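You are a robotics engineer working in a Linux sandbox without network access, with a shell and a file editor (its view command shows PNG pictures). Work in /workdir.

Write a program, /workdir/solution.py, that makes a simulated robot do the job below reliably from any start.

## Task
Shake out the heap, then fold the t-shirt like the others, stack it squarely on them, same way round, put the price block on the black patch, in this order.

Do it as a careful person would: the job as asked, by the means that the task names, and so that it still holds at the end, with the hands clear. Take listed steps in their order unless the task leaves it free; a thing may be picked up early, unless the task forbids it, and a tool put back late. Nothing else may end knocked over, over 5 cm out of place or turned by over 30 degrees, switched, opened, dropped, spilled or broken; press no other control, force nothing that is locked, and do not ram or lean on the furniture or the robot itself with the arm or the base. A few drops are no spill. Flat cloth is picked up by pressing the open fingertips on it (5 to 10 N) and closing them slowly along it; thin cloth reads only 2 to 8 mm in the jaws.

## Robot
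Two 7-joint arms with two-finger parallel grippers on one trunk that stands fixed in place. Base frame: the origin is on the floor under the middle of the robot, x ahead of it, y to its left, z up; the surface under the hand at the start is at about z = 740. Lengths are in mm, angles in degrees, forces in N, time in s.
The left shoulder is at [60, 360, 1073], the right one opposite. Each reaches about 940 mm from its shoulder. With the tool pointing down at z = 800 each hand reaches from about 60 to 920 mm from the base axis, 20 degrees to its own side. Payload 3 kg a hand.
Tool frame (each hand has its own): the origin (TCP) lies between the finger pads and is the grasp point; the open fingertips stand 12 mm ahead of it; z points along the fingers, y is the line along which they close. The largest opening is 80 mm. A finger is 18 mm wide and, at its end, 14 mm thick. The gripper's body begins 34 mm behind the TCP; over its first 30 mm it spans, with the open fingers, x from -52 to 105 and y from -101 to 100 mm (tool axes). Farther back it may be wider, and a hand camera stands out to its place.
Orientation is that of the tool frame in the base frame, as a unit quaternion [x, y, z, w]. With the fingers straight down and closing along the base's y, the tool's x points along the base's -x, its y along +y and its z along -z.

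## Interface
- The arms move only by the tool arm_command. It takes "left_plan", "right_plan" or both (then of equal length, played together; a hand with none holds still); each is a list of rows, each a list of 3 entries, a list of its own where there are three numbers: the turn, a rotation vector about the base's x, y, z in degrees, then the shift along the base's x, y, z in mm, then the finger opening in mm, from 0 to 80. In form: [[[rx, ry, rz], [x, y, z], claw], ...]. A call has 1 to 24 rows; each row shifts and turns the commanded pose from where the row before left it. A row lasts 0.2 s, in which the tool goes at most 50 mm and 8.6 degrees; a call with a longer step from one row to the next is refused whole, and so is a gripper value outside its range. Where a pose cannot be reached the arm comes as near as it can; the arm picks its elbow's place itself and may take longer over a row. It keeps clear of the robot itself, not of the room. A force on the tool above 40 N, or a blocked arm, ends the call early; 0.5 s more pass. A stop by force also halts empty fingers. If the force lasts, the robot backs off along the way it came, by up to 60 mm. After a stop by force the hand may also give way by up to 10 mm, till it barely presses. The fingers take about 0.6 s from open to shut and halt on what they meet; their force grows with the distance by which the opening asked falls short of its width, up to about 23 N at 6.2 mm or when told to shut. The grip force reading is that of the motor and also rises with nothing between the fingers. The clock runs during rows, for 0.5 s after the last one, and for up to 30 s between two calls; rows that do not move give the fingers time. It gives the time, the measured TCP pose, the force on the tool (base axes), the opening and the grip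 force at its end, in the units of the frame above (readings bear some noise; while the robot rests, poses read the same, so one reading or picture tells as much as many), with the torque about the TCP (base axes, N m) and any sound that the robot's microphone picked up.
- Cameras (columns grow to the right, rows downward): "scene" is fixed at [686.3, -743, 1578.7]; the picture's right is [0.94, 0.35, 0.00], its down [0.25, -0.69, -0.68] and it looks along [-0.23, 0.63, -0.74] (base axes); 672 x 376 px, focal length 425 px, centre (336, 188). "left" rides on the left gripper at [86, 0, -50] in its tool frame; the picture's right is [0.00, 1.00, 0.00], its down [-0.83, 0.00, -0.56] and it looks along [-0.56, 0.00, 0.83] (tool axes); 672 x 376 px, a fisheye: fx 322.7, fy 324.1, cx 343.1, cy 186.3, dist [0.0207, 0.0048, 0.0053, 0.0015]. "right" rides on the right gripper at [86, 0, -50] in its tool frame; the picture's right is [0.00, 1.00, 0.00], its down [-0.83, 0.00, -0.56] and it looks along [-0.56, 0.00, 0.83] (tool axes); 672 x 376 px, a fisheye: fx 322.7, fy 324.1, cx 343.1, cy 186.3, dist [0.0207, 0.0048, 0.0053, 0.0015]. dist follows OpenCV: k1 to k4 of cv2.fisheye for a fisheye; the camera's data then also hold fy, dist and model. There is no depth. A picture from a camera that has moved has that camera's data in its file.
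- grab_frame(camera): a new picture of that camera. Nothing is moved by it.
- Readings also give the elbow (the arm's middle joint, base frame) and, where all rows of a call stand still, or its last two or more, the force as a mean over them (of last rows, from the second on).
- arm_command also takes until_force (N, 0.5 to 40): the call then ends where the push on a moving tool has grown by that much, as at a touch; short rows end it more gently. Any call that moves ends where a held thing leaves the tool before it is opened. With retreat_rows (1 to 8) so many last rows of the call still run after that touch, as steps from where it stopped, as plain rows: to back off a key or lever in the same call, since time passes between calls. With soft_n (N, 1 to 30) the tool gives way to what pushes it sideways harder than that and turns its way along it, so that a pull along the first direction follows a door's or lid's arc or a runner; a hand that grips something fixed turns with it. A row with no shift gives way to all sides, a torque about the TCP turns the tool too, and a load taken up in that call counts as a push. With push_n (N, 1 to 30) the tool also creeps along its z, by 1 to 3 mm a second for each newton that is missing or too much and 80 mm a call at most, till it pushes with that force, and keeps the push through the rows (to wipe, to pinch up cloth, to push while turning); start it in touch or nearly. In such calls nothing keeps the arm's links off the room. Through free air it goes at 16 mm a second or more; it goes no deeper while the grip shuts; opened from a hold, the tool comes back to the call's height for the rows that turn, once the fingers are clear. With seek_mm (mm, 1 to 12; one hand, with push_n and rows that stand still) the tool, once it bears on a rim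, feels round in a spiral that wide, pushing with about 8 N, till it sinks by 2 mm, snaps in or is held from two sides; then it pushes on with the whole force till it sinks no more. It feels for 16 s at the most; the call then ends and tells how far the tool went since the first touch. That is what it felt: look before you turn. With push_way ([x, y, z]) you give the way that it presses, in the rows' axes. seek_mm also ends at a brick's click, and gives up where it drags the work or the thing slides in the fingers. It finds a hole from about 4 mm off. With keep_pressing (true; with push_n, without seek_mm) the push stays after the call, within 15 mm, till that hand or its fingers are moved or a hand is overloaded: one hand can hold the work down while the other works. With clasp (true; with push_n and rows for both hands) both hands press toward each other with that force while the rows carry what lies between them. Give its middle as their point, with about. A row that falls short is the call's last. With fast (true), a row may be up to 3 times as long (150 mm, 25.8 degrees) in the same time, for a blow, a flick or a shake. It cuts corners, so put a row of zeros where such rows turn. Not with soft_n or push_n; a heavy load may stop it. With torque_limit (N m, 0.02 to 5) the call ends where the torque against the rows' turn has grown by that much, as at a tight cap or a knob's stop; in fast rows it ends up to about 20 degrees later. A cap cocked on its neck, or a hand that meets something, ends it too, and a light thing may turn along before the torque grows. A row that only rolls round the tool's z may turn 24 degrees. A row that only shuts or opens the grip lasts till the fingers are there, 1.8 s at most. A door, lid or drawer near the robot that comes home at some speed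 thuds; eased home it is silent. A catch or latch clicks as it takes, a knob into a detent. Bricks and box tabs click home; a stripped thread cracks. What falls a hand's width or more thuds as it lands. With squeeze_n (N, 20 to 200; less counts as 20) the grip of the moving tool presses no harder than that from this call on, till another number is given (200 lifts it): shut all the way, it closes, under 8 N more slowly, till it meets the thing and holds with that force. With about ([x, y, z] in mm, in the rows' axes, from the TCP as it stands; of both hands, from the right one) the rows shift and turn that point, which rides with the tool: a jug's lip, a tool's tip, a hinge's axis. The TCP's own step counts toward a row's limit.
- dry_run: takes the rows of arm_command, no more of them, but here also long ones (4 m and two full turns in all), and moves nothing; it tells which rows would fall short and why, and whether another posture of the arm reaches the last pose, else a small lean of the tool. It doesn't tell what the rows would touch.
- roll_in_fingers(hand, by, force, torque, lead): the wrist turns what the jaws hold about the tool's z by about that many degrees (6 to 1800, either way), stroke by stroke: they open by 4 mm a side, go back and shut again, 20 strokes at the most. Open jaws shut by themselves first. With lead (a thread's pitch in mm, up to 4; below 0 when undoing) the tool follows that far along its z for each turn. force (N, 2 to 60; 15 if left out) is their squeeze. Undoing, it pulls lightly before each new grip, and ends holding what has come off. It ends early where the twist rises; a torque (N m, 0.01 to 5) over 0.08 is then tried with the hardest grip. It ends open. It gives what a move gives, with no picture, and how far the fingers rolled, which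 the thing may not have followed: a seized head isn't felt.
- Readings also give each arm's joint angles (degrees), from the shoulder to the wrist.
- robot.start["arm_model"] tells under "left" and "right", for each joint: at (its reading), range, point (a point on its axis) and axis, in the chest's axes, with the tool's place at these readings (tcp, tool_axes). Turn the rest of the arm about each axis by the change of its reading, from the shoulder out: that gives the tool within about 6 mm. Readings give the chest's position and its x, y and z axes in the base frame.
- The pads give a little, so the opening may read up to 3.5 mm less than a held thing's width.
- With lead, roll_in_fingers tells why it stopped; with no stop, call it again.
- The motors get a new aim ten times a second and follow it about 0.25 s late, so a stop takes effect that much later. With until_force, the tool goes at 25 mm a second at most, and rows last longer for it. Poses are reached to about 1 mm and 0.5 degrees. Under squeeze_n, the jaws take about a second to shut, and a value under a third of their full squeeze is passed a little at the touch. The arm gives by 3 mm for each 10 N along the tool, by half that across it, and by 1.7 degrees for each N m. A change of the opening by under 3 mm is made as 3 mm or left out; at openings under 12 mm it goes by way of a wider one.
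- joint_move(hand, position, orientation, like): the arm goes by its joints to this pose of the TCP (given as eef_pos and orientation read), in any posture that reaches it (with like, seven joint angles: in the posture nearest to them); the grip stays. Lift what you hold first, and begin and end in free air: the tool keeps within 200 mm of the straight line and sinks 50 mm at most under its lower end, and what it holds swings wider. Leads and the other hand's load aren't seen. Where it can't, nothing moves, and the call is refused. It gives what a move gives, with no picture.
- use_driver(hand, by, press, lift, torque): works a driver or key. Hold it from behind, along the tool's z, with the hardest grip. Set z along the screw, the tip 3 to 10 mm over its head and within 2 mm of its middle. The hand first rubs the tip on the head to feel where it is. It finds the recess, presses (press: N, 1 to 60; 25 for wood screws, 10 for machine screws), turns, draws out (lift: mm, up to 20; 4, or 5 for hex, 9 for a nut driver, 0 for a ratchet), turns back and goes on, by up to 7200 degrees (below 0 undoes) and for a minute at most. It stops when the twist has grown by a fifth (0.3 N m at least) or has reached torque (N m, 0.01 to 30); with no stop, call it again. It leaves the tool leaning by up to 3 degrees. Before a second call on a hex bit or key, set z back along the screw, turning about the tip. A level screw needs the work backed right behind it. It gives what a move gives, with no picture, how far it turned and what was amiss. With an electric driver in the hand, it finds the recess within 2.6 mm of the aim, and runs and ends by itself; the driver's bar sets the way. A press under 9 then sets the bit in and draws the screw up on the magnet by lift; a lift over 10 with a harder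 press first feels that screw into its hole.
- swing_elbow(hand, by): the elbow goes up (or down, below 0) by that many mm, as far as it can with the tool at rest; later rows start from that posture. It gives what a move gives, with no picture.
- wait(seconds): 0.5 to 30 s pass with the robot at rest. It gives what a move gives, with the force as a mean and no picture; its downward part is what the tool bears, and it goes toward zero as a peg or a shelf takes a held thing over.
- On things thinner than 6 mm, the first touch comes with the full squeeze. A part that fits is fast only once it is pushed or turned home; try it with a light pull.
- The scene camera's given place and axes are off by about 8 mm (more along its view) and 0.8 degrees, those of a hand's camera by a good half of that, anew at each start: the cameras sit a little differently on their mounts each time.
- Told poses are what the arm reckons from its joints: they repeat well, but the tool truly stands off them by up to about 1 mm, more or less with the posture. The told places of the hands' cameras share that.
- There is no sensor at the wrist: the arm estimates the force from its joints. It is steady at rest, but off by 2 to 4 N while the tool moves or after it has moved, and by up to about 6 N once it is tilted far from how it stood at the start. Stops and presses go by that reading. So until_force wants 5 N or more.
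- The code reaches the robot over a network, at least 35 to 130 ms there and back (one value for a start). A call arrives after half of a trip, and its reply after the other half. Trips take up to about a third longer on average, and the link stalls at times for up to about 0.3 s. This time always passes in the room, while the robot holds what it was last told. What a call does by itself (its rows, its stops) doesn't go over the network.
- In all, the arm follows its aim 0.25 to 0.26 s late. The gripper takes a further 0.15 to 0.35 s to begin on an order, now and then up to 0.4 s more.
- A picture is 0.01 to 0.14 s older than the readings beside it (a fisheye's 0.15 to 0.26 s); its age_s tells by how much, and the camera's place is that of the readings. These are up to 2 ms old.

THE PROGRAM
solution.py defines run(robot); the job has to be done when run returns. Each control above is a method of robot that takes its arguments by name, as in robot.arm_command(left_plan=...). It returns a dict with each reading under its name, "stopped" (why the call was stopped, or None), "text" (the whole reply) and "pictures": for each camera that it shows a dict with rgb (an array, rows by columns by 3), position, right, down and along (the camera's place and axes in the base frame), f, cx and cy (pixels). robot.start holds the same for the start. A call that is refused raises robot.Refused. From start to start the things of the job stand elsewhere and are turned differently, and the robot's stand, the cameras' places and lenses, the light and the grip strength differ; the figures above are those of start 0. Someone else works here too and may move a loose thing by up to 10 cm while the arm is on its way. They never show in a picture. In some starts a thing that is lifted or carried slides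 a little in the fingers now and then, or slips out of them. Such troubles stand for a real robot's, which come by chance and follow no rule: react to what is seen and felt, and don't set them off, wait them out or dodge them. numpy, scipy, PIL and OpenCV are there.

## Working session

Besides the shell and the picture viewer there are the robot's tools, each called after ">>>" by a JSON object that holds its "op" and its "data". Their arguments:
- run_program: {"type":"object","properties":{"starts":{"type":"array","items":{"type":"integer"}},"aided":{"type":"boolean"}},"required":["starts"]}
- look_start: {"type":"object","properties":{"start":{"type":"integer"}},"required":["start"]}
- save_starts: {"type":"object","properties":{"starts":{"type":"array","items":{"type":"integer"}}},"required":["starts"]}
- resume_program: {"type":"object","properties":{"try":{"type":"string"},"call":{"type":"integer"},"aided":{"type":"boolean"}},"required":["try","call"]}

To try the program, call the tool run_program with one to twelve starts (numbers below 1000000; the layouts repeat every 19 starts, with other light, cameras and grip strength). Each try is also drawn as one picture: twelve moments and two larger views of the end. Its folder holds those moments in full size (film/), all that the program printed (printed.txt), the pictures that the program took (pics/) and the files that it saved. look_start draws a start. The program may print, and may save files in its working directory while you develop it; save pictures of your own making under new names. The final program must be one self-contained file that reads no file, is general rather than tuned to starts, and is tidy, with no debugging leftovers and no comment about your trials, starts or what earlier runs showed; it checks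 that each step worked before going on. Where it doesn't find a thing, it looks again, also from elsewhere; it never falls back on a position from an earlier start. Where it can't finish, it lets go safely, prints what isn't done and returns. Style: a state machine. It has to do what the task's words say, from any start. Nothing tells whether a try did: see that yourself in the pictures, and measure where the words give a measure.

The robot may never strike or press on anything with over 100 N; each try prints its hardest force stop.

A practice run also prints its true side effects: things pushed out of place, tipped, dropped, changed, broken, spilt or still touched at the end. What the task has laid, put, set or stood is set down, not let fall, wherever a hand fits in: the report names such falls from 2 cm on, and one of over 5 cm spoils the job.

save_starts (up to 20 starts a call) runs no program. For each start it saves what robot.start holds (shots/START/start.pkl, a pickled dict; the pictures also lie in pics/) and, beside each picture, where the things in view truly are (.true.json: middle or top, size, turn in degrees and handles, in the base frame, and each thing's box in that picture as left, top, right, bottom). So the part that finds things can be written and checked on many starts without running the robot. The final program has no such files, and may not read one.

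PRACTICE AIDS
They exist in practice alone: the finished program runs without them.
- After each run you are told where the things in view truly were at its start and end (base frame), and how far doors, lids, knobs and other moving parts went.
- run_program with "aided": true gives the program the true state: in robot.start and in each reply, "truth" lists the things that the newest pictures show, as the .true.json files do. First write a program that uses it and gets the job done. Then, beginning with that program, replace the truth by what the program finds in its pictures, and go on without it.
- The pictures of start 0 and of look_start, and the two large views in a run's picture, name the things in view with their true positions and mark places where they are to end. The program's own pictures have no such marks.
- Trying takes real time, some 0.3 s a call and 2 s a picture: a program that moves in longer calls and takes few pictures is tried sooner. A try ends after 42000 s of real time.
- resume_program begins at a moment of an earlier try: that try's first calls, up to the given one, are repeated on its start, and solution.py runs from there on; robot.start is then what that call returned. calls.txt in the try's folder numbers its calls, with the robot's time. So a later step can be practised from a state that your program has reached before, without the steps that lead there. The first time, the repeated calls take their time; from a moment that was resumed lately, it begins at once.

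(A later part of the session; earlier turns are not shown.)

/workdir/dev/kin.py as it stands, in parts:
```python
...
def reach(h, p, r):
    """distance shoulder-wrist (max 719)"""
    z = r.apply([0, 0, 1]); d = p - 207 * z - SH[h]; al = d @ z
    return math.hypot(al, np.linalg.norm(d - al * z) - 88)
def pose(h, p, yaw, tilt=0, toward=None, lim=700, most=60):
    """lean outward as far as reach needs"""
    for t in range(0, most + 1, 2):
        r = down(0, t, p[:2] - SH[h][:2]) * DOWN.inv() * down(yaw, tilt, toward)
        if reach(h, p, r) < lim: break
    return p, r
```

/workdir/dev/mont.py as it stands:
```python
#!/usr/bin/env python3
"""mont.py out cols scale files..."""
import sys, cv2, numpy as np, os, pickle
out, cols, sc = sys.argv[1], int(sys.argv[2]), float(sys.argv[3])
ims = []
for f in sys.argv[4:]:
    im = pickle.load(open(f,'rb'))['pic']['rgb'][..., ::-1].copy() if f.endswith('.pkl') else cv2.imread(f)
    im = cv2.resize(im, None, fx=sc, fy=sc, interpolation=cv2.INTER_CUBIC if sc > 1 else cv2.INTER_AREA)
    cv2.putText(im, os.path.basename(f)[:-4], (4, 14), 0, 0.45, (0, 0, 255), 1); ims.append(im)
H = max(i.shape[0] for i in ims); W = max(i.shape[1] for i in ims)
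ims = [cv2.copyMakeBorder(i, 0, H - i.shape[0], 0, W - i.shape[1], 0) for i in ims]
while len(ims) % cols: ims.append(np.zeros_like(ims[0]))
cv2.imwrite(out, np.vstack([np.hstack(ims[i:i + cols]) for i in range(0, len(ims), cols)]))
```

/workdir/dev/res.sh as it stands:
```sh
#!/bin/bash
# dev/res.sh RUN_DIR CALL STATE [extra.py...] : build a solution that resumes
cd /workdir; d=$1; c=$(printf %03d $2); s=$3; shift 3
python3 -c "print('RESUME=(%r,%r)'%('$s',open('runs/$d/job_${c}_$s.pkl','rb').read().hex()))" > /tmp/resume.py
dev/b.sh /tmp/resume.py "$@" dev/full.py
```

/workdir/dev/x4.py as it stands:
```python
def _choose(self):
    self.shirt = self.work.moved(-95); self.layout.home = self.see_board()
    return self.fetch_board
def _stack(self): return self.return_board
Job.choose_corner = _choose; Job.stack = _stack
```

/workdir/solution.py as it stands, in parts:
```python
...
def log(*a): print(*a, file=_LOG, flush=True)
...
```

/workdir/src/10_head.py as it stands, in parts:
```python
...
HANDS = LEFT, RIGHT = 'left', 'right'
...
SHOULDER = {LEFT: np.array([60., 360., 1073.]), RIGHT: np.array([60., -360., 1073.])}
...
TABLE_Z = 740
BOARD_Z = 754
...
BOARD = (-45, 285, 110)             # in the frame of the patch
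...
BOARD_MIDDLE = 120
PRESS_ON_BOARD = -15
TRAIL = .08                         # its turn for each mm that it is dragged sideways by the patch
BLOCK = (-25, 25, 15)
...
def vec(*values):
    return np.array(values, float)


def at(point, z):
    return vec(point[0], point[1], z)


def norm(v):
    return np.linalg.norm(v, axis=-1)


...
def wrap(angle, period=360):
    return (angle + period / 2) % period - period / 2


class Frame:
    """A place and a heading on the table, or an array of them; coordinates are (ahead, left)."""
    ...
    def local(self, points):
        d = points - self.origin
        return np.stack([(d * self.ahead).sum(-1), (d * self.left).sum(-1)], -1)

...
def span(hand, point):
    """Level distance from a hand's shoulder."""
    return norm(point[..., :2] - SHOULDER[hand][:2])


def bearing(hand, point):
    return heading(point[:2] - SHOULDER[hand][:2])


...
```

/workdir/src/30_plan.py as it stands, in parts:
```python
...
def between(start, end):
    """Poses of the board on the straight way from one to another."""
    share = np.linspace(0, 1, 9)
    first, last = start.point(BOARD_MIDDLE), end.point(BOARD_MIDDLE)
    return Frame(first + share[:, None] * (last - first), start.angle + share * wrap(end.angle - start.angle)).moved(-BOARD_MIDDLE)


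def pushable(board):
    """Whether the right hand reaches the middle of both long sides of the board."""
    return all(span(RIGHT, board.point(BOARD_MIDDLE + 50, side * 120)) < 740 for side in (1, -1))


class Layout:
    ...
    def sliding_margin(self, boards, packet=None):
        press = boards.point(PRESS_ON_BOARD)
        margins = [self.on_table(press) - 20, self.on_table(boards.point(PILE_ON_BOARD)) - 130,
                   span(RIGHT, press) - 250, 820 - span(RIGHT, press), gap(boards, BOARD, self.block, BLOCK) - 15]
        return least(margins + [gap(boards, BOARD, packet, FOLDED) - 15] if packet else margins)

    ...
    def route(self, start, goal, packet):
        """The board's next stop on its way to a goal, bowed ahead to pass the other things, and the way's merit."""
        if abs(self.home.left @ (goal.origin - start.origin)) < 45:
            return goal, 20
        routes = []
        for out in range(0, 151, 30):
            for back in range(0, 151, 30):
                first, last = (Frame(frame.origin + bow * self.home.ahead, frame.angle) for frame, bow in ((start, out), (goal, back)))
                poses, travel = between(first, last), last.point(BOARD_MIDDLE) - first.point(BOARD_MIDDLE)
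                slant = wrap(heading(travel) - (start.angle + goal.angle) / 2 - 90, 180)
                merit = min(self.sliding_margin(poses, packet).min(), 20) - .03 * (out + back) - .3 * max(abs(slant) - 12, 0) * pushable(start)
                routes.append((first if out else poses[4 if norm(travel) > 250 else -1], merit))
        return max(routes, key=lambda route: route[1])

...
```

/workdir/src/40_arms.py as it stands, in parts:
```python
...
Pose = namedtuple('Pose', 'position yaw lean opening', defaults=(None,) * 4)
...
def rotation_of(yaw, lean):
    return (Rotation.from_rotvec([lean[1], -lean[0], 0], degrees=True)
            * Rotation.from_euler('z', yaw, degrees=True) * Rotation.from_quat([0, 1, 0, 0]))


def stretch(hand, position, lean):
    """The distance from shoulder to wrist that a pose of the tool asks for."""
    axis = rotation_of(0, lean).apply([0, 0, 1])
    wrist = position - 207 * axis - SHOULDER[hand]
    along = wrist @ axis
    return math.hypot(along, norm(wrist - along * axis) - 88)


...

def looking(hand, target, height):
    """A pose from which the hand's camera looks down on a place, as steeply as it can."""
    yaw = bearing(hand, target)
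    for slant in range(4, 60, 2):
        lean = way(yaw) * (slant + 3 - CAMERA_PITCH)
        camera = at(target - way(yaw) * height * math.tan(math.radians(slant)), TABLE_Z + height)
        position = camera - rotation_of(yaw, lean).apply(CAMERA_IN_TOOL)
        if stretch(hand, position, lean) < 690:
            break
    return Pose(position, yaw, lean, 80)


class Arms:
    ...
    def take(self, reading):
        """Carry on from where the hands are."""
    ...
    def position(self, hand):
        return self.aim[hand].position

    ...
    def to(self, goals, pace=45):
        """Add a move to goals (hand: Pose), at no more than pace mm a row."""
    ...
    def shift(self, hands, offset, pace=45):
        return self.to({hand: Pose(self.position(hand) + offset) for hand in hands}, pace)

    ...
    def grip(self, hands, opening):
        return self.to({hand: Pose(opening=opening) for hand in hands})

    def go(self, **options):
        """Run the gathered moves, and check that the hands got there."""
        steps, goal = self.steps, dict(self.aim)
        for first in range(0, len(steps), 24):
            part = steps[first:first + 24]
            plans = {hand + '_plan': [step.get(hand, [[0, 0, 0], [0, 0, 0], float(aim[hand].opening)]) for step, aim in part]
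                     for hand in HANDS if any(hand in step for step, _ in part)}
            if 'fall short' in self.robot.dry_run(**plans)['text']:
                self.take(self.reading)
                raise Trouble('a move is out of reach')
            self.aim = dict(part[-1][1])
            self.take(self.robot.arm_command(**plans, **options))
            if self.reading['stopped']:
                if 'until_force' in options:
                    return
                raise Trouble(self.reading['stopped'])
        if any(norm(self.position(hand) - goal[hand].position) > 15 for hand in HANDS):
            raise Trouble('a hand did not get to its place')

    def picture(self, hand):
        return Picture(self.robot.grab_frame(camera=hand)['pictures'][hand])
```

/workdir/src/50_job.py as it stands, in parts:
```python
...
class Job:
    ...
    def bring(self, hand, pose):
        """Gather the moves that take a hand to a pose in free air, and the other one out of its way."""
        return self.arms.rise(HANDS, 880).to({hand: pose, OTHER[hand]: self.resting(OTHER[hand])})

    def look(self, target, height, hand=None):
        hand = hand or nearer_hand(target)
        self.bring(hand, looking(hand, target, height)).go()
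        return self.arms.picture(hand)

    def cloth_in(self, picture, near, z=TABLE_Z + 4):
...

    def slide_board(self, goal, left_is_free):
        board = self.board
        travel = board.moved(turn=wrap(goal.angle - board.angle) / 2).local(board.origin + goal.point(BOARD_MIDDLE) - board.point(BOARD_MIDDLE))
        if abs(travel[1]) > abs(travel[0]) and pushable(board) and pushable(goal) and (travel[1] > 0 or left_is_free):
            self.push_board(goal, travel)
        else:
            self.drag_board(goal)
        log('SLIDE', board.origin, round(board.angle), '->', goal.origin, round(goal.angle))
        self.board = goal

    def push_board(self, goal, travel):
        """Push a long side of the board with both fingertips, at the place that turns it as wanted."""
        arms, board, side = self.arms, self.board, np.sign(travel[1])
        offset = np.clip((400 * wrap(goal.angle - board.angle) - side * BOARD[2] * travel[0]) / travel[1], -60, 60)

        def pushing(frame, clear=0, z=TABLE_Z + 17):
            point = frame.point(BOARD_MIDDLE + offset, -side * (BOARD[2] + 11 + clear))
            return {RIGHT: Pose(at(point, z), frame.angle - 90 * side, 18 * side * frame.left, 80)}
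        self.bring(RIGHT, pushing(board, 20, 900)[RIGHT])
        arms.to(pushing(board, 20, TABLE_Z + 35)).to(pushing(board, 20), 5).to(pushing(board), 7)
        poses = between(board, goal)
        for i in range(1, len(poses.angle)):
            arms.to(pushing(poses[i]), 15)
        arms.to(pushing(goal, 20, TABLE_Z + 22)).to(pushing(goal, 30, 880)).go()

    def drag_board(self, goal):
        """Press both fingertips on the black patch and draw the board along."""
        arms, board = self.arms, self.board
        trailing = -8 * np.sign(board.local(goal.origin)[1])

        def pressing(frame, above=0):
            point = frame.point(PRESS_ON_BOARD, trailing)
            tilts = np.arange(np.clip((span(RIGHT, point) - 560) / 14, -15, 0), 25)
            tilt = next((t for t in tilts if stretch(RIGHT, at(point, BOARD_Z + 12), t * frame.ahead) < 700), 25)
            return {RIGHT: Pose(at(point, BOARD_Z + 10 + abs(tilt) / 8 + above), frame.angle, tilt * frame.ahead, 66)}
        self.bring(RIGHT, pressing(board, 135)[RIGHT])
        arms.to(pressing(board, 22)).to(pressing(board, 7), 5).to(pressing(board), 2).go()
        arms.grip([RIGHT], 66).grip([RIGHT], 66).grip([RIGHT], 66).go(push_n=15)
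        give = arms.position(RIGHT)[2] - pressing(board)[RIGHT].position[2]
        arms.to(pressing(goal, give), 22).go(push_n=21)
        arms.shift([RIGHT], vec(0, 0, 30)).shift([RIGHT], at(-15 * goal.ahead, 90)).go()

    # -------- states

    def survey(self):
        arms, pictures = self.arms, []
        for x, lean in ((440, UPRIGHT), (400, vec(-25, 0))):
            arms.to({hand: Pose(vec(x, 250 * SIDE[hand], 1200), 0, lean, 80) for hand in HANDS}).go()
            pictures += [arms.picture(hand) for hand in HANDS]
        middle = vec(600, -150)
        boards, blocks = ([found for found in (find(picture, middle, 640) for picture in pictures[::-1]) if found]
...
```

>>> {"op": "run_program", "data": {"starts": [1,2,3,6,8,16,18,12], "aided": true}}

```text
start 1: the program ran to its end; ended at 34 s after 33 calls; force stops 0; side effects: stall board was pushed out of place; picture: runs/034_start1/film.png
truly, at the start (base frame, mm): green t-shirt middle [677.0, 442.0, 775.0], its own corners (two of the hem, then the upper outer ends) [[641.0, 349.0, 742.0], [703.0, 416.0, 741.0], [776.0, 464.0, 741.0], [577.0, 467.0, 741.0]], the middle of its top edge [698.0, 545.0, 748.0], 23% lying open; price block middle [630.0, -193.0, 755.0], turned -63.0 degrees; black patch top [780.0, -320.0, 754.0], turned -46.0 degrees
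truly, at the end (base frame, mm): green t-shirt middle [677.0, 442.0, 775.0], its own corners (two of the hem, then the upper outer ends) [[641.0, 349.0, 742.0], [703.0, 416.0, 741.0], [776.0, 464.0, 741.0], [577.0, 467.0, 741.0]], the middle of its top edge [698.0, 545.0, 748.0], 23% lying open; price block middle [630.0, -193.0, 755.0], turned -63.0 degrees; black patch top [760.0, -113.0, 754.0], turned -61.0 degrees; pine display board middle [865.0, -55.0, 747.0], turned -61.0 degrees; folded green t-shirt middle [906.0, -36.0, 782.0], turned -60.0 degrees; folded green t-shirt middle [906.0, -31.0, 762.0], turned -62.0 degrees
CRASH Trouble('a hand did not get to its place')

start 2: the program ran to its end; ended at 20 s after 20 calls; force stops 1, the hardest at 48 N; side effects: stall board was pushed out of place; stall board is still touched; picture: runs/034_start2/film.png
truly, at the start (base frame, mm): green t-shirt middle [664.0, 80.0, 775.0], its own corners (two of the hem, then the upper outer ends) [[580.0, 27.0, 742.0], [669.0, 44.0, 741.0], [756.0, 38.0, 741.0], [599.0, 161.0, 741.0]], the middle of its top edge [743.0, 150.0, 748.0], 23% lying open; price block middle [315.0, -329.0, 755.0], turned -98.0 degrees; black patch top [337.0, -526.0, 754.0], turned -98.0 degrees; folded green t-shirt middle [499.0, -553.0, 782.0], turned -97.0 degrees; pine display board middle [455.0, -543.0, 747.0], turned -98.0 degrees; folded green t-shirt middle [504.0, -549.0, 762.0], turned -99.0 degrees
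truly, at the end (base frame, mm): green t-shirt middle [664.0, 80.0, 775.0], its own corners (two of the hem, then the upper outer ends) [[580.0, 27.0, 742.0], [669.0, 44.0, 741.0], [756.0, 38.0, 741.0], [599.0, 161.0, 741.0]], the middle of its top edge [743.0, 150.0, 748.0], 23% lying open; price block middle [315.0, -329.0, 755.0], turned -98.0 degrees; black patch top [388.0, -535.0, 754.0], turned -98.0 degrees; pine display board middle [507.0, -551.0, 747.0], turned -98.0 degrees; folded green t-shirt middle [551.0, -561.0, 782.0], turned -96.0 degrees; folded green t-shirt middle [556.0, -556.0, 762.0], turned -99.0 degrees
CRASH Trouble('stopped in row 3 (right hand): the force on the tool passed its limit at 48 N (the readings are from after the stop); the commanded pose is n

start 3: the program ran to its end; ended at 35 s after 33 calls; force stops 0; side effects: stall board was pushed out of place; picture: runs/034_start3/film.png
truly, at the start (base frame, mm): green t-shirt middle [660.0, 389.0, 775.0], its own corners (two of the hem, then the upper outer ends) [[617.0, 299.0, 742.0], [683.0, 362.0, 741.0], [760.0, 403.0, 741.0], [562.0, 423.0, 741.0]], the middle of its top edge [689.0, 490.0, 748.0], 23% lying open; price block middle [616.0, -195.0, 755.0], turned -60.0 degrees; black patch top [835.0, -304.0, 754.0], turned -35.0 degrees
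truly, at the end (base frame, mm): green t-shirt middle [660.0, 389.0, 775.0], its own corners (two of the hem, then the upper outer ends) [[617.0, 299.0, 742.0], [683.0, 362.0, 741.0], [760.0, 403.0, 741.0], [562.0, 423.0, 741.0]], the middle of its top edge [689.0, 490.0, 748.0], 23% lying open; price block middle [616.0, -195.0, 755.0], turned -60.0 degrees; black patch top [726.0, -147.0, 754.0], turned -52.0 degrees; pine display board middle [821.0, -74.0, 747.0], turned -52.0 degrees; folded green t-shirt middle [859.0, -50.0, 782.0], turned -51.0 degrees; folded green t-shirt middle [860.0, -43.0, 762.0], turned -54.0 degrees
CRASH Trouble('a hand did not get to its place')

start 6: the program ran to its end; ended at 21 s after 20 calls; force stops 1, the hardest at 49 N; side effects: stall board was pushed out of place; stall board is still touched; picture: runs/034_start6/film.png
truly, at the start (base frame, mm): green t-shirt middle [795.0, 183.0, 775.0], its own corners (two of the hem, then the upper outer ends) [[695.0, 177.0, 742.0], [782.0, 149.0, 741.0], [856.0, 102.0, 741.0], [776.0, 285.0, 741.0]], the middle of its top edge [897.0, 207.0, 748.0], 22% lying open; price block middle [303.0, -232.0, 755.0], turned -89.0 degrees; black patch top [341.0, -415.0, 754.0], turned -96.0 degrees; folded green t-shirt middle [505.0, -435.0, 782.0], turned -95.0 degrees; folded green t-shirt middle [511.0, -431.0, 762.0], turned -97.0 degrees; pine display board middle [461.0, -427.0, 747.0], turned -96.0 degrees
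truly, at the end (base frame, mm): green t-shirt middle [795.0, 183.0, 775.0], its own corners (two of the hem, then the upper outer ends) [[695.0, 177.0, 742.0], [782.0, 149.0, 741.0], [856.0, 102.0, 741.0], [776.0, 285.0, 741.0]], the middle of its top edge [897.0, 207.0, 748.0], 22% lying open; price block middle [303.0, -232.0, 755.0], turned -89.0 degrees; black patch top [397.0, -419.0, 754.0], turned -96.0 degrees; pine display board middle [517.0, -431.0, 747.0], turned -96.0 degrees; folded green t-shirt middle [561.0, -439.0, 782.0], turned -95.0 degrees; folded green t-shirt middle [566.0, -435.0, 762.0], turned -97.0 degrees
CRASH Trouble('stopped in row 3 (right hand): the force on the tool passed its limit at 49 N (the readings are from after the stop); the commanded pose is n

start 8: the program ran to its end; ended at 106 s after 120 calls; force stops 0; side effects: none; picture: runs/034_start8/film.png
truly, at the start (base frame, mm): green t-shirt middle [678.0, 419.0, 775.0], its own corners (two of the hem, then the upper outer ends) [[634.0, 330.0, 742.0], [701.0, 391.0, 741.0], [779.0, 432.0, 741.0], [580.0, 454.0, 741.0]], the middle of its top edge [708.0, 520.0, 748.0], 23% lying open; price block middle [631.0, -215.0, 755.0], turned -20.0 degrees; black patch top [800.0, -281.0, 754.0], turned -54.0 degrees; pine display board middle [897.0, -211.0, 747.0], turned -54.0 degrees; folded green t-shirt middle [936.0, -188.0, 782.0], turned -53.0 degrees; folded green t-shirt middle [937.0, -182.0, 762.0], turned -56.0 degrees
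truly, at the end (base frame, mm): green t-shirt middle [678.0, 419.0, 775.0], its own corners (two of the hem, then the upper outer ends) [[634.0, 330.0, 742.0], [701.0, 391.0, 741.0], [779.0, 432.0, 741.0], [580.0, 454.0, 741.0]], the middle of its top edge [708.0, 520.0, 748.0], 23% lying open; price block middle [788.0, -272.0, 769.0], turned -54.0 degrees; black patch top [797.0, -268.0, 754.0], turned -54.0 degrees; folded green t-shirt middle [933.0, -174.0, 782.0], turned -53.0 degrees; folded green t-shirt middle [934.0, -168.0, 762.0], turned -56.0 degrees; pine display board middle [894.0, -198.0, 747.0], turned -54.0 degrees
CRASH Trouble('the price block is not to be seen')

start 16: the program ran to its end; ended at 109 s after 99 calls; force stops 0; side effects: none; picture: runs/034_start16/film.png
truly, at the start (base frame, mm): green t-shirt middle [713.0, -103.0, 775.0], its own corners (two of the hem, then the upper outer ends) [[622.0, -144.0, 742.0], [713.0, -139.0, 741.0], [798.0, -157.0, 741.0], [659.0, -14.0, 741.0]], the middle of its top edge [800.0, -44.0, 748.0], 23% lying open; price block middle [294.0, -484.0, 755.0], turned -96.0 degrees; black patch top [345.0, -668.0, 754.0], turned -90.0 degrees; desk lamp middle [-40.0, -981.0, 1088.0], turned -180.0 degrees; top left craft chest drawer middle [-131.0, -959.0, 693.0], slid to 0.0 (shut 0.0, open 343.0)
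truly, at the end (base frame, mm): green t-shirt middle [713.0, -103.0, 775.0], its own corners (two of the hem, then the upper outer ends) [[622.0, -144.0, 742.0], [713.0, -139.0, 741.0], [798.0, -157.0, 741.0], [659.0, -14.0, 741.0]], the middle of its top edge [800.0, -44.0, 748.0], 23% lying open; price block middle [343.0, -672.0, 769.0], turned -90.0 degrees; black patch top [348.0, -669.0, 754.0], turned -89.0 degrees; folded green t-shirt middle [513.0, -671.0, 782.0], turned -88.0 degrees; folded green t-shirt middle [519.0, -666.0, 762.0], turned -91.0 degrees; pine display board middle [468.0, -668.0, 747.0], turned -89.0 degrees
truly, parts that move: top left craft chest drawer slides from 0 (shut) to 343 (open) mm: 0 at the start, 0 to 0 on the way, 0 at the end
CRASH Trouble('the price block is not to be seen')

start 18: the program ran to its end; ended at 40 s after 44 calls; force stops 0; side effects: stall board was pushed out of place; picture: runs/034_start18/film.png
truly, at the start (base frame, mm): green t-shirt middle [644.0, 549.0, 775.0], its own corners (two of the hem, then the upper outer ends) [[594.0, 463.0, 742.0], [665.0, 520.0, 741.0], [745.0, 555.0, 741.0], [549.0, 590.0, 741.0]], the middle of its top edge [681.0, 647.0, 748.0], 23% lying open; price block middle [629.0, -55.0, 755.0], turned -34.0 degrees; black patch top [764.0, -170.0, 754.0], turned -49.0 degrees; pine display board middle [854.0, -91.0, 747.0], turned -49.0 degrees; folded green t-shirt middle [891.0, -64.0, 782.0], turned -48.0 degrees; folded green t-shirt middle [891.0, -57.0, 762.0], turned -50.0 degrees
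truly, at the end (base frame, mm): green t-shirt middle [644.0, 549.0, 775.0], its own corners (two of the hem, then the upper outer ends) [[594.0, 463.0, 742.0], [665.0, 520.0, 741.0], [745.0, 555.0, 741.0], [549.0, 590.0, 741.0]], the middle of its top edge [681.0, 647.0, 748.0], 23% lying open; price block middle [629.0, -55.0, 755.0], turned -34.0 degrees; black patch top [748.0, 12.0, 754.0], turned -64.0 degrees; pine display board middle [856.0, 65.0, 747.0], turned -64.0 degrees; folded green t-shirt middle [898.0, 81.0, 782.0], turned -63.0 degrees; folded green t-shirt middle [898.0, 86.0, 762.0], turned -65.0 degrees
CRASH Trouble('a hand did not get to its place')

start 12: the program ran to its end; ended at 85 s after 79 calls; force stops 0; side effects: none; picture: runs/034_start12/film.png
truly, at the start (base frame, mm): green t-shirt middle [708.0, 174.0, 775.0], its own corners (two of the hem, then the upper outer ends) [[609.0, 186.0, 742.0], [689.0, 143.0, 741.0], [753.0, 83.0, 741.0], [708.0, 278.0, 741.0]], the middle of its top edge [813.0, 179.0, 748.0], 22% lying open; price block middle [370.0, -248.0, 755.0], turned -96.0 degrees; black patch top [404.0, -445.0, 754.0], turned -94.0 degrees; folded green t-shirt middle [568.0, -460.0, 782.0], turned -93.0 degrees; pine display board middle [523.0, -453.0, 747.0], turned -94.0 degrees; folded green t-shirt middle [574.0, -455.0, 762.0], turned -95.0 degrees
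truly, at the end (base frame, mm): green t-shirt middle [708.0, 174.0, 775.0], its own corners (two of the hem, then the upper outer ends) [[609.0, 186.0, 742.0], [689.0, 143.0, 741.0], [753.0, 83.0, 741.0], [708.0, 278.0, 741.0]], the middle of its top edge [813.0, 179.0, 748.0], 22% lying open; price block middle [407.0, -440.0, 769.0], turned -93.0 degrees; black patch top [411.0, -444.0, 754.0], turned -92.0 degrees; folded green t-shirt middle [576.0, -455.0, 782.0], turned -91.0 degrees; folded green t-shirt middle [581.0, -450.0, 762.0], turned -94.0 degrees; pine display board middle [531.0, -449.0, 747.0], turned -92.0 degrees
CRASH Trouble('the price block is not to be seen')
```

```bash
cd /workdir; for d in runs/034_*; do echo $d; grep -E "^[A-Z]{4}|>>|Error|Trouble:|DRY" $d/log.txt | cut -c1-200; done
```

```text
runs/034_start1
BOARD [ 782. -324.] 45.0 -82 375 63
SLIDE [ 782. -324.] 45 -> [ 824. -281.] 45
BOARD [ 820. -285.] 45.0 -127 374 65
<run_path>.Trouble: a hand did not get to its place
runs/034_start12
BOARD [ 400. -440.] -3.0 -57 250 56
SLIDE [ 400. -440.] -3 -> [ 460. -443.] -3
BOARD [ 453. -444.] -3.2 -95 252 73
SLIDE [ 453. -444.] -3 -> [ 470. -240.] -3
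BOARD [ 465. -241.] -2.6 28 49 43
HOME [ 54. 201.] -0.4
SLIDE [ 464. -241.] -3 -> [ 460. -443.] -3
HOME [53.  7.] 0.0
SLIDE [ 453. -436.] -3 -> [ 400. -440.] -3
HOME [7. 4.] 0.9
      >> stopped in row 5 (right hand): the force on the tool changed by as much as was asked; the commanded pose now lies on the row's line, as far along as the tool got
<run_path>.Trouble: the price block is not to be seen
runs/034_start16
BOARD [ 343. -670.] 0.0 -199 273 50
SLIDE [ 343. -670.] 0 -> [ 403. -670.] 0
BOARD [ 401. -671.] 0.0 -230 273 72
SLIDE [ 401. -671.] 0 -> [ 431. -671.] 0
BOARD [ 429. -672.] 0.0 -246 275 95
SLIDE [ 429. -672.] 0 -> [ 413. -566.] 9
BOARD [ 420. -568.] 9.0 -113 166 49
SLIDE [ 420. -568.] 9 -> [ 400. -450.] 15
BOARD [ 398. -454.] 14.0 14 45 43
HOME [ 52. 247.] 14.0
SLIDE [ 399. -453.] 14 -> [ 433. -670.] 0
HOME [84. -1.] 0.0
SLIDE [ 427. -671.] 0 -> [ 343. -670.] 0
HOME [ 3. -1.] 0.0
      >> stopped in row 5 (right hand): the force on the tool changed by as much as was asked; the commanded pose now lies on the row's line, as far along as the tool got
<run_path>.Trouble: the price block is not to be seen
runs/034_start18
BOARD [ 770. -174.] 39.8 -112 366 42
SLIDE [ 770. -174.] 40 -> [ 816. -135.] 40
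BOARD [ 812. -139.] 41.4 -162 367 58
SLIDE [ 812. -139.] 41 -> [ 835. -120.] 41
BOARD [ 833. -121.] 40.8 -188 367 71
<run_path>.Trouble: a hand did not get to its place
runs/034_start2
BOARD [ 336. -533.] -8.1 -116 283 58
      >> stopped in row 3 (right hand): the force on the tool passed its limit at 48 N (the readings are from after the stop); the commanded pose is now the measured one
<run_path>.Trouble: stopped in row 3 (right hand): the force on the tool passed its limit at 48 N (the readings are from after the stop); the commanded pose is now the measured one
runs/034_start3
BOARD [ 838. -306.] 54.8 -122 374 109
SLIDE [ 838. -306.] 55 -> [ 855. -282.] 55
BOARD [ 855. -284.] 54.8 -144 375 112
<run_path>.Trouble: a hand did not get to its place
runs/034_start6
BOARD [ 344. -410.] -6.1 -59 264 42
      >> stopped in row 3 (right hand): the force on the tool passed its limit at 49 N (the readings are from after the stop); the commanded pose is now the measured one
<run_path>.Trouble: stopped in row 3 (right hand): the force on the tool passed its limit at 49 N (the readings are from after the stop); the commanded pose is now the measured one
runs/034_start8
BOARD [ 801. -281.] 35.8 -120 341 43
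SLIDE [ 801. -281.] 36 -> [ 734. -135.] 23
BOARD [ 746. -161.] 21.0 -91 205 55
SLIDE [ 746. -161.] 21 -> [683.  13.] 8
BOARD [687. -18.] 4.1 -45 72 71
SLIDE [687. -18.] 4 -> [610. -40.] 5
BOARD [621. -37.] 5.0 20 35 44
HOME [-18. 242.] -30.6
SLIDE [623. -36.] 5 -> [671.  -1.] 5
HOME [ 27. 236.] -32.3
SLIDE [662. -11.] 4 -> [687.   7.] 4
HOME [ 49. 232.] -33.3
SLIDE [682.   1.] 2 -> [ 801. -281.] 36
HOME [ 4. 35.] -2.1
SLIDE [ 781. -247.] 34 -> [ 801. -281.] 36
HOME [ 2. 13.] -0.3
      >> stopped in row 5 (right hand): the force on the tool changed by as much as was asked; the commanded pose now lies on the row's line, as far along as the tool got
<run_path>.Trouble: the price block is not to be seen
```

```bash
cd /workdir; for s in 1 3 18 2; do echo == $s; grep -E "drag_board" runs/034_start$s/log.txt | grep "^#" | sed 's/|l [^|]*//' | cut -c1-170 | tail -4; done; for s in 12 16 8; do echo == $s; grep -E "push_board|place_block" runs/034_start$s/log.txt | grep "^#" | sed 's/|l [^|]*//' | cut -c1-170; done; python3 dev/mont.py /tmp/m.png 3 0.66 $(for s in 8 12 16; do ls runs/034_start$s/v_*check_block.pkl | head -2; done)
```

```text
== 1
#27 [37s 28] fetch_board/slide_board/drag_board |r [815,-301,767] Fz5.9 w66.1 q[4,62,0,67,0,51,-41] Ey-336
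#29 [39s 30] fetch_board/slide_board/drag_board |r [816,-301,766] Fz14.1 w66.1 q[4,62,0,66,0,51,-41] Ey-336
#31 [43s 32] fetch_board/slide_board/drag_board |r [745,-119,766] Fz21.3 w65.0 q[20,55,-1,80,2,45,-12] Ey-255
#33 [45s 34] fetch_board/slide_board/drag_board |r [726,-124,873] Fz0.6 w66.1 q[21,41,-1,88,1,51,-11] Ey-267
== 3
#27 [35s 29] fetch_board/slide_board/drag_board |r [853,-301,768] Fz3.2 w65.9 q[-1,70,7,54,-1,52,-53] Ey-354
#29 [37s 30] fetch_board/slide_board/drag_board |r [853,-301,768] Fz15.0 w66.1 q[-1,70,7,53,-1,53,-53] Ey-353
#31 [42s 33] fetch_board/slide_board/drag_board |r [718,-159,767] Fz20.6 w65.1 q[16,49,2,92,-2,39,-21] Ey-280
#33 [43s 35] fetch_board/slide_board/drag_board |r [699,-166,873] Fz-1.1 w65.9 q[15,34,2,100,-2,46,-22] Ey-294
== 18
#38 [43s 35] fetch_board/slide_board/drag_board |r [828,-138,767] Fz3.8 w65.8 q[14,70,2,53,0,52,-26] Ey-276
#40 [45s 36] fetch_board/slide_board/drag_board |r [829,-138,767] Fz14.6 w65.8 q[14,71,2,52,0,52,-26] Ey-276
#42 [49s 38] fetch_board/slide_board/drag_board |r [735,17,766] Fz20.9 w65.5 q[30,66,0,59,0,54,2] Ey-202
#44 [51s 40] fetch_board/slide_board/drag_board |r [716,10,871] Fz0.0 w66.0 q[30,50,0,72,0,58,3] Ey-214
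== 2
#16 [24s 17] fetch_board/slide_board/drag_board |r [320,-538,768] Fz9.9 w66.1 q[-18,14,-14,160,-8,20,-16] Ey-426
#18 [26s 18] fetch_board/slide_board/drag_board |r [320,-538,768] Fz17.0 w66.1 q[-18,14,-14,160,-8,20,-16] Ey-426
#20 [28s 20] fetch_board/slide_board/drag_board |r [373,-548,768] Fz2.8 w66.1 q[-18,17,-10,152,-4,24,-16] Ey-428
== 12
#27 [34s 28] fetch_board/slide_board/push_board |r [566,-546,756] Fz0.0 w80.0 q[-14,35,-9,120,38,38,39] Ey-431
#29 [39s 33] fetch_board/slide_board/push_board |r [579,-399,878] Fz-1.7 w80.0 q[1,15,-9,131,32,41,60] Ey-370
#37 [50s 43] return_board/slide_board/push_board |r [586,-164,757] Fz3.7 w80.0 q[17,38,6,114,-32,41,-38] Ey-276
#39 [55s 47] return_board/slide_board/push_board |r [583,-298,879] Fz1.7 w80.0 q[5,16,6,128,-28,44,-54] Ey-338
#55 [70s 62] place_block/search/look |r [392,-233,936] Fz2.8 w80.0 q[11,-5,10,144,0,68,0] Ey-335
#56 pic 12_place_block right 860.0 0.22 [[609, 186, 742], [689, 143, 741], [753, 83, 741], [708, 278, 741], [813, 179, 748]]
#58 [74s 66] place_block |r [365,-245,759] Fz2.9 w49.9 q[17,16,0,165,-13,-1,34] Ey-311
#60 [77s 68] place_block |r [402,-438,790] Fz-0.9 w49.9 q[-22,10,7,163,-10,6,-4] Ey-403
#62 [80s 70] place_block |r [403,-438,773] Fz1.1 w49.9 q[-19,14,3,162,-12,3,-2] Ey-408
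#64 [81s 72] place_block |r [402,-438,863] Fz0.8 w72.0 q[-26,-7,14,165,5,21,-14] Ey-359
== 16
#38 [47s 39] fetch_board/slide_board/push_board |r [585,-745,757] Fz-1.0 w80.1 q[-69,58,36,89,-23,55,58] Ey-626
#40 [52s 43] fetch_board/slide_board/push_board |r [590,-691,880] Fz-0.7 w80.1 q[-73,43,45,98,-18,62,57] Ey-592
#45 [60s 51] fetch_board/slide_board/push_board |r [568,-616,757] Fz0.5 w80.1 q[-69,49,40,111,-25,45,62] Ey-603
#47 [64s 55] fetch_board/slide_board/push_board |r [570,-561,880] Fz-1.1 w80.1 q[-76,34,53,118,-16,53,62] Ey-556
#55 [73s 64] return_board/slide_board/push_board |r [499,-282,757] Fz1.4 w80.1 q[-43,41,51,137,-82,48,-29] Ey-480
#57 [79s 69] return_board/slide_board/push_board |r [562,-518,757] Fz-0.3 w80.1 q[-59,42,42,125,-80,43,-48] Ey-553
#59 [82s 72] return_board/slide_board/push_board |r [571,-518,880] Fz-0.9 w80.1 q[-70,27,57,129,-60,47,-61] Ey-509
#75 [98s 88] place_block/search/look |r [321,-500,936] Fz2.4 w80.1 q[-75,-21,48,154,14,69,-13] Ey-285
#76 pic 14_place_block right 860.0 0.23 [[622, -144, 742], [713, -139, 741], [798, -157, 741], [659, -14, 741], [800, -44, 748]]
#78 [101s 92] place_block |r [293,-486,760] Fz0.1 w50.1 q[-74,16,34,165,-52,20,18] Ey-496
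#80 [105s 94] place_block |r [342,-672,790] Fz0.6 w50.1 q[-88,23,37,142,-43,36,-12] Ey-541
#82 [107s 96] place_block |r [342,-671,774] Fz0.5 w50.1 q[-85,26,34,142,-47,34,-10] Ey-554
#84 [109s 98] place_block |r [342,-671,863] Fz-1.8 w72.0 q[-94,8,47,146,-24,40,-27] Ey-464
== 8
#96 [103s 85] place_block/search/look |r [662,-207,937] Fz2.0 w79.9 q[10,39,6,80,-3,89,2] Ey-307
#97 pic 15_place_block right 860.0 0.23 [[634, 330, 742], [701, 391, 741], [779, 432, 741], [580, 454, 741], [708, 520, 748]]
#99 [107s 90] place_block |r [635,-213,759] Fz1.0 w50.0 q[2,39,11,115,-15,28,-46] Ey-334
#101 [111s 93] place_block |r [792,-271,792] Fz0.9 w50.0 q[3,55,5,76,-6,49,-26] Ey-336
#103 [113s 95] place_block |r [792,-271,773] Fz0.1 w50.0 q[3,57,5,75,-6,48,-26] Ey-335
#105 [115s 97] place_block |r [790,-270,863] Fz0.9 w72.0 q[3,48,6,78,-5,55,-26] Ey-337
```

View /tmp/m.png

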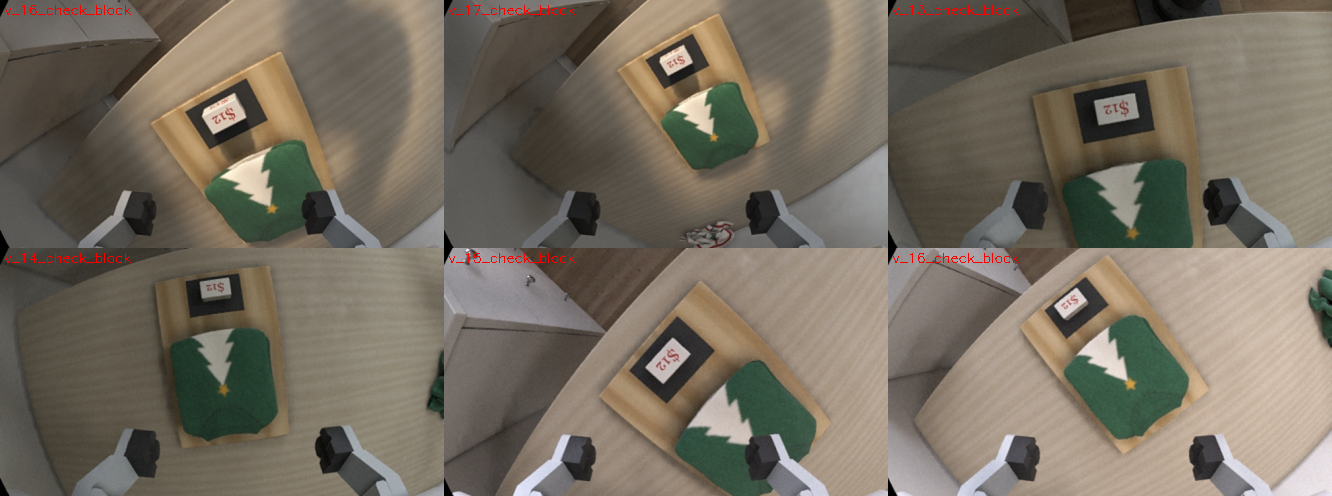

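```bash
cd /workdir
grep "^#" runs/034_start16/log.txt | grep -v pic | sed 's/|l [^|]*//' | cut -c1-150 | head -16
python3 - <<'E'
p='/workdir/src/30_plan.py'; s=open(p).read()
s=s.replace("""        for out in range(0, 151, 30):
            for back in range(0, 151, 30):""","""        for out in (0, 40, 70, 100, 140):
            for back in (0, 40, 70, 100, 140):""")
s=s.replace("""                merit = min(self.sliding_margin(poses, packet).min(), 20) - .03 * (out + back) - .3 * max(abs(slant) - 12, 0) * pushable(start)
                routes.append((first if out else poses[4 if norm(travel) > 250 else -1], merit))""","""                merit = min(self.sliding_margin(poses, packet).min(), 15) - .03 * (out + back) - 6 * bool(out)
                merit -= .4 * max(abs(slant) - 15, 0) * pushable(start)
                routes.append((first if out else poses[4 if norm(travel) > 250 and not pushable(start) else -1], merit))""").replace("return goal, 20","return goal, 15")
open(p,'w').write(s)
p='/workdir/src/10_head.py'; s=open(p).read()
s=s.replace("TRAIL = .08 ","TRAIL = .09 ")
open(p,'w').write(s)
p='/workdir/src/40_arms.py'; s=open(p).read()
s=s.replace("goal[hand].position) > 15","goal[hand].position) > 25")
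s=s.replace('''    def picture(self, hand):''','''    def raise_elbows(self):
        """Bring back up an elbow that has swung aside, toward the room or the other arm."""
        for hand in HANDS:
            wrist = wrist_of(self.position(hand), self.aim[hand].lean)
            if abs(Frame(SHOULDER[hand][:2], bearing(hand, wrist)).local(vec(*self.reading[hand + '_elbow'][:2]))[1]) > 70:
                self.take(self.robot.swing_elbow(hand=hand, by=200))

    def picture(self, hand):''')
s=s.replace('''def stretch(hand''','''def wrist_of(position, lean):
    return position - 207 * rotation_of(0, lean).apply([0, 0, 1])


def stretch(hand''').replace("""    wrist = position - 207 * axis - SHOULDER[hand]
""","""    wrist = wrist_of(position, lean) - SHOULDER[hand]
""")
open(p,'w').write(s)
p='/workdir/src/50_job.py'; s=open(p).read()
s=s.replace("""        self.bring(hand, looking(hand, target, height)).go()
""","""        self.bring(hand, looking(hand, target, height)).go()
        self.arms.raise_elbows()
""")
a=s.index("    def slide_board"); b=s.index("    # -------- states")
s=s[:a]+'''    def slide_board(self, goal, left_is_free):
        """Push the board by an edge where the right hand can get behind it, or else drag it."""
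        board, turn = self.board, wrap(goal.angle - self.board.angle)
        ahead, left = Frame(board.point(BOARD_MIDDLE), board.angle + turn / 2).local(goal.point(BOARD_MIDDLE))
        if ahead > 2 * abs(left):
            self.push_board(goal, lambda frame, clear: upright_on(frame, BOARD[0] - 11 - clear, 0, TABLE_Z + 17))
        elif abs(left) > abs(ahead) and pushable(board) and pushable(goal) and (left > 0 or left_is_free):
            side = np.sign(left)
            place = BOARD_MIDDLE + np.clip((400 * turn - side * BOARD[2] * ahead) / left, -60, 60)    # turns it as wanted
            self.push_board(goal, lambda frame, clear: Pose(at(frame.point(place, -side * (BOARD[2] + 11 + clear)), TABLE_Z + 17),
                                                            frame.angle - 90 * side, 18 * side * frame.left, 80))
        else:
            self.drag_board(goal, 15 if ahead > abs(left) else 21, -8 * np.sign(left))
        log('SLIDE', board.origin, round(board.angle), '->', goal.origin, round(goal.angle))
        self.board = goal

    def push_board(self, goal, pushing):
        """pushing gives the hand's pose for a pose of the board and a clearance from its edge."""
        arms, poses = self.arms, between(self.board, goal)
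        start = pushing(self.board, 20)
        self.bring(RIGHT, lifted(start, 140))
        arms.to({RIGHT: lifted(start, 18)}).to({RIGHT: start}, 5).to({RIGHT: pushing(self.board, 0)}, 7)
        for i in range(1, len(poses.angle)):
            arms.to({RIGHT: pushing(poses[i], 0)}, 15)
        arms.to({RIGHT: lifted(pushing(goal, 20), 5)}).to({RIGHT: lifted(pushing(goal, 30), 125)}).go()

    def drag_board(self, goal, force, aside):
        """Press both fingertips on the black patch and draw the board along."""
        arms = self.arms
        start, end = (upright_on(frame, PRESS_ON_BOARD, aside, BOARD_Z + 10)._replace(opening=66) for frame in (self.board, goal))
        self.bring(RIGHT, lifted(start, 135))
        arms.to({RIGHT: lifted(start, 22)}).to({RIGHT: lifted(start, 7)}, 5).to({RIGHT: start}, 2).go()
        arms.grip([RIGHT], 66).grip([RIGHT], 66).grip([RIGHT], 66).go(push_n=15)
        arms.to({RIGHT: lifted(end, arms.position(RIGHT)[2] - start.position[2])}, 22).go(push_n=force)
        arms.to({RIGHT: lifted(end, 35)}).shift([RIGHT], at(-15 * goal.ahead, 90)).go()

'''+s[b:]
open(p,'w').write(s)
p='/workdir/src/40_arms.py'; s=open(p).read()
s=s.replace('''def looking(hand''','''def lifted(pose, by):
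    return pose._replace(position=pose.position + (0, 0, by))


def upright_on(frame, ahead, left, z):
    """A pose of the right hand with level fingertips across a frame, leaning only to keep its wrist bent and in reach."""
    point = frame.point(ahead, left)
    tilts = np.arange(np.clip((span(RIGHT, point) - 560) / 14, -15, 0), 25)
    tilt = next((t for t in tilts if stretch(RIGHT, at(point, z), t * frame.ahead) < 700), 25)
    return Pose(at(point, z + abs(tilt) / 9), frame.angle, tilt * frame.ahead, 80)


def looking(hand''')
open(p,'w').write(s)
E
dev/res.sh 027_start0 86 fetch_board; sed -i "s/^RESUME=('fetch_board'/RESUME=('check_packet'/" solution.py; grep -c "RESUME=('check_packet'" solution.py
```

```text
#2 [3s 4] survey |r [438,-251,1199] Fz0.0 w80.1 q[-61,-58,48,126,40,99,-23] Ey-121
#6 [6s 6] survey |r [401,-249,1201] Fz0.2 w80.1 q[-65,-46,54,116,28,118,-20] Ey-155
#10 [13s 9] survey/see_board/search/look |r [403,-689,1036] Fz1.0 w80.1 q[-108,16,69,113,-12,89,10] Ey-493
#13 [18s 12] _choose/see_board/search/look |r [403,-692,1036] Fz2.5 w80.1 q[-108,16,69,113,-12,89,10] Ey-494
#16 [23s 17] fetch_board/slide_board/drag_board |r [328,-678,768] Fz7.6 w66.0 q[-98,30,42,142,-56,34,-6] Ey-576
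#18 [25s 18] fetch_board/slide_board/drag_board |r [328,-678,768] Fz17.0 w66.0 q[-97,30,42,142,-56,34,-6] Ey-576
#20 [27s 20] fetch_board/slide_board/drag_board |r [385,-680,767] Fz30.9 w66.0 q[-92,34,42,136,-54,36,-4] Ey-590
#22 [28s 21] fetch_board/slide_board/drag_board |r [372,-678,878] Fz0.3 w66.0 q[-112,14,66,143,-29,40,-23] Ey-489
#24 [30s 23] fetch_board/see_board/search/look |r [464,-688,1037] Fz-1.4 w80.1 q[-91,24,60,102,-16,93,14] Ey-530
#27 [34s 28] fetch_board/slide_board/drag_board |r [386,-679,767] Fz9.2 w66.0 q[-91,34,42,136,-54,35,-4] Ey-588
#29 [36s 29] fetch_board/slide_board/drag_board |r [386,-679,767] Fz17.5 w66.0 q[-91,34,42,136,-54,35,-4] Ey-588
#31 [38s 30] fetch_board/slide_board/drag_board |r [413,-680,767] Fz26.0 w66.0 q[-88,36,41,133,-53,35,-3] Ey-594
#33 [39s 31] fetch_board/slide_board/drag_board |r [400,-678,878] Fz-1.2 w66.0 q[-107,17,62,140,-30,41,-20] Ey-505
#35 [41s 34] fetch_board/see_board/search/look |r [492,-688,1037] Fz0.0 w80.1 q[-84,28,56,96,-18,95,14] Ey-541
#38 [47s 39] fetch_board/slide_board/push_board |r [585,-745,757] Fz-1.0 w80.1 q[-69,58,36,89,-23,55,58] Ey-626
#40 [52s 43] fetch_board/slide_board/push_board |r [590,-691,880] Fz-0.7 w80.1 q[-73,43,45,98,-18,62,57] Ey-592
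1
```

>>> {"op": "resume_program", "data": {"try": "027_start0", "call": 86, "aided": true}}

```text
start 0: the program ran to its end; ended at 187 s after 43 calls; force stops 1, the hardest at 121 N; side effects: stall board was pushed out of place; picture: runs/035_start0/film.png
truly, at the start (base frame, mm): green t-shirt middle [748.0, 158.0, 775.0], its own corners (two of the hem, then the upper outer ends) [[649.0, 172.0, 742.0], [728.0, 127.0, 741.0], [791.0, 66.0, 741.0], [750.0, 262.0, 741.0]], the middle of its top edge [853.0, 161.0, 748.0], 23% lying open; price block middle [343.0, -235.0, 755.0], turned -92.0 degrees; black patch top [413.0, -412.0, 754.0], turned -90.0 degrees; folded green t-shirt middle [578.0, -417.0, 782.0], turned -89.0 degrees; pine display board middle [533.0, -413.0, 747.0], turned -90.0 degrees; folded green t-shirt middle [584.0, -411.0, 762.0], turned -92.0 degrees
truly, at the end (base frame, mm): green t-shirt middle [562.0, -275.0, 803.0], its own corners (two of the hem, then the upper outer ends) [[632.0, -151.0, 778.0], [659.0, -369.0, 809.0], [579.0, -256.0, 802.0], [598.0, -302.0, 806.0]], the middle of its top edge [658.0, -276.0, 800.0], 32% lying open; price block middle [342.0, -234.0, 755.0], turned -91.0 degrees; black patch top [414.0, -271.0, 754.0], turned -90.0 degrees; pine display board middle [534.0, -270.0, 747.0], turned -90.0 degrees; folded green t-shirt middle [578.0, -274.0, 782.0], turned -89.0 degrees; folded green t-shirt middle [585.0, -269.0, 762.0], turned -91.0 degrees
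CRASH Trouble('stopped in row 10 (right hand): the force on the tool passed its limit at 121 N (the readings are from after the stop); the commanded pose is
```

```bash
cd /workdir; d=runs/035_start0; grep -E "^(==|[A-Z]{4})|>>|Error|Trouble:|DRY|stack" $d/log.txt | cut -c1-230; python3 dev/mont.py /tmp/m.png 2 1 $d/v_*_stack.pkl $d/v_*check_stack.pkl
```

```text
== check_packet (after call 0)
PACKET [559. -21.] 1 178 194 fill 0.9
== fetch_board (after call 6)
BOARD [ 414. -413.] 0.0 -33 190 42
SLIDE [ 414. -413.] 0 -> [ 490. -270.] 0
== fetch_board (after call 16)
BOARD [ 416. -270.] 0.0 -4 47 11
== stack (after call 16)
#18 [37s 154] stack/see_pile/look |l [479,388,1020] Fz0.8 w80.0 q[-14,-19,10,146,4,52,-3] Ey340 |r [607,-266,1038] Fz-1.1 w79.8 q[2,21,9,93,-2,94,2] Ey-341
#19 pic 05_stack right 791.0 0.27 [[484, 49, 747], [500, -51, 755], [565, 0, 753], [559, -51, 757], [474, -33, 742]]
PILE [ 580. -274.] 2.2 189 173
#21 [39s 156] stack/see_packet/see_cloth/look |l [480,388,1020] Fz1.8 w80.0 q[-14,-18,10,146,4,52,-3] Ey340 |r [583,-5,1007] Fz-2.8 w79.8 q[22,38,18,71,-9,98,6] Ey-241
#22 pic 06_stack right 791.0 0.27 [[484, 49, 747], [500, -51, 755], [565, 0, 753], [559, -51, 757], [474, -33, 742]]
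PACKET [559. -20.] 1 178 195 fill 0.89
#24 [65s 162] stack/pinch_abreast/pinch |l [632,54,761] Fz6.2 w6.7 q[10,47,18,100,-10,38,-58] Ey284 |r [638,-99,760] Fz2.1 w6.7 q[2,46,22,103,-16,38,-60] Ey-318
#26 [128s 167] stack |l [647,-193,1018] Fz0.0 w6.3 q[32,44,20,69,-31,54,-28] Ey190 |r [655,-351,1018] Fz-2.1 w6.1 q[-17,4,17,129,10,26,-100] Ey-365
#28 [148s 169] stack |l [696,-191,1012] Fz0.9 w6.3 q[35,49,14,63,-38,49,-26] Ey178 |r [702,-349,1012] Fz-2.8 w6.1 q[-16,11,18,126,10,14,-101] Ey-374
#29 pic 07_stack scene 1018.0 0.11 [[701, -172, 843], [715, -333, 835], [703, -250, 920], [721, -298, 907], [729, -276, 837]]
#31 [209s 174] stack |l [488,-199,816] Fz4.9 w6.7 q[52,42,2,100,-58,27,16] Ey143 |r [494,-356,815] Fz0.1 w6.3 q[-36,25,33,162,6,-32,-107] Ey-438
#32 pic 08_stack scene 822.0 0.31 [[631, -148, 787], [658, -368, 812], [579, -256, 802], [597, -301, 808], [657, -274, 800]]
#34 [245s 176] stack/release |l [478,-199,896] Fz-0.2 w27.5 q[50,32,6,104,-52,32,9] Ey173 |r [484,-358,896] Fz-2.7 w28.1 q[-63,2,52,166,-31,-18,-72] Ey-387
== check_stack (after call 34)
#36 [248s 181] check_stack/see_pile/look |l [480,389,1021] Fz0.5 w80.0 q[10,-19,-14,146,-6,52,4] Ey383 |r [608,-266,1036] Fz-2.8 w79.8 q[-37,32,58,93,-21,96,16] Ey-427
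#37 [250s 182] check_stack/see_pile/look/raise_elbows |l [480,389,1021] Fz0.2 w80.0 q[10,-19,-14,146,-6,52,4] Ey384 |r [608,-266,1037] Fz-3.2 w79.8 q[0,20,11,94,-3,93,2] Ey-344
      >> right hand out of reach, approached as far as the arm can: row 1
#38 pic 09_check_stack right 828.0 0.32 [[632, -151, 778], [659, -369, 809], [579, -256, 802], [598, -302, 806], [658, -276, 800]]
STACK [-106. -111.] [ 90. 119.]
== return_board (after call 38)
HOME [  1. 144.] 0.0
      >> stopped in row 10 (right hand): the force on the tool passed its limit at 121 N (the readings are from after the stop); the commanded pose is now the measured one
<run_path>.Trouble: stopped in row 10 (right hand): the force on the tool passed its limit at 121 N (the readings are from after the stop); the commanded pose is now the measured one
```

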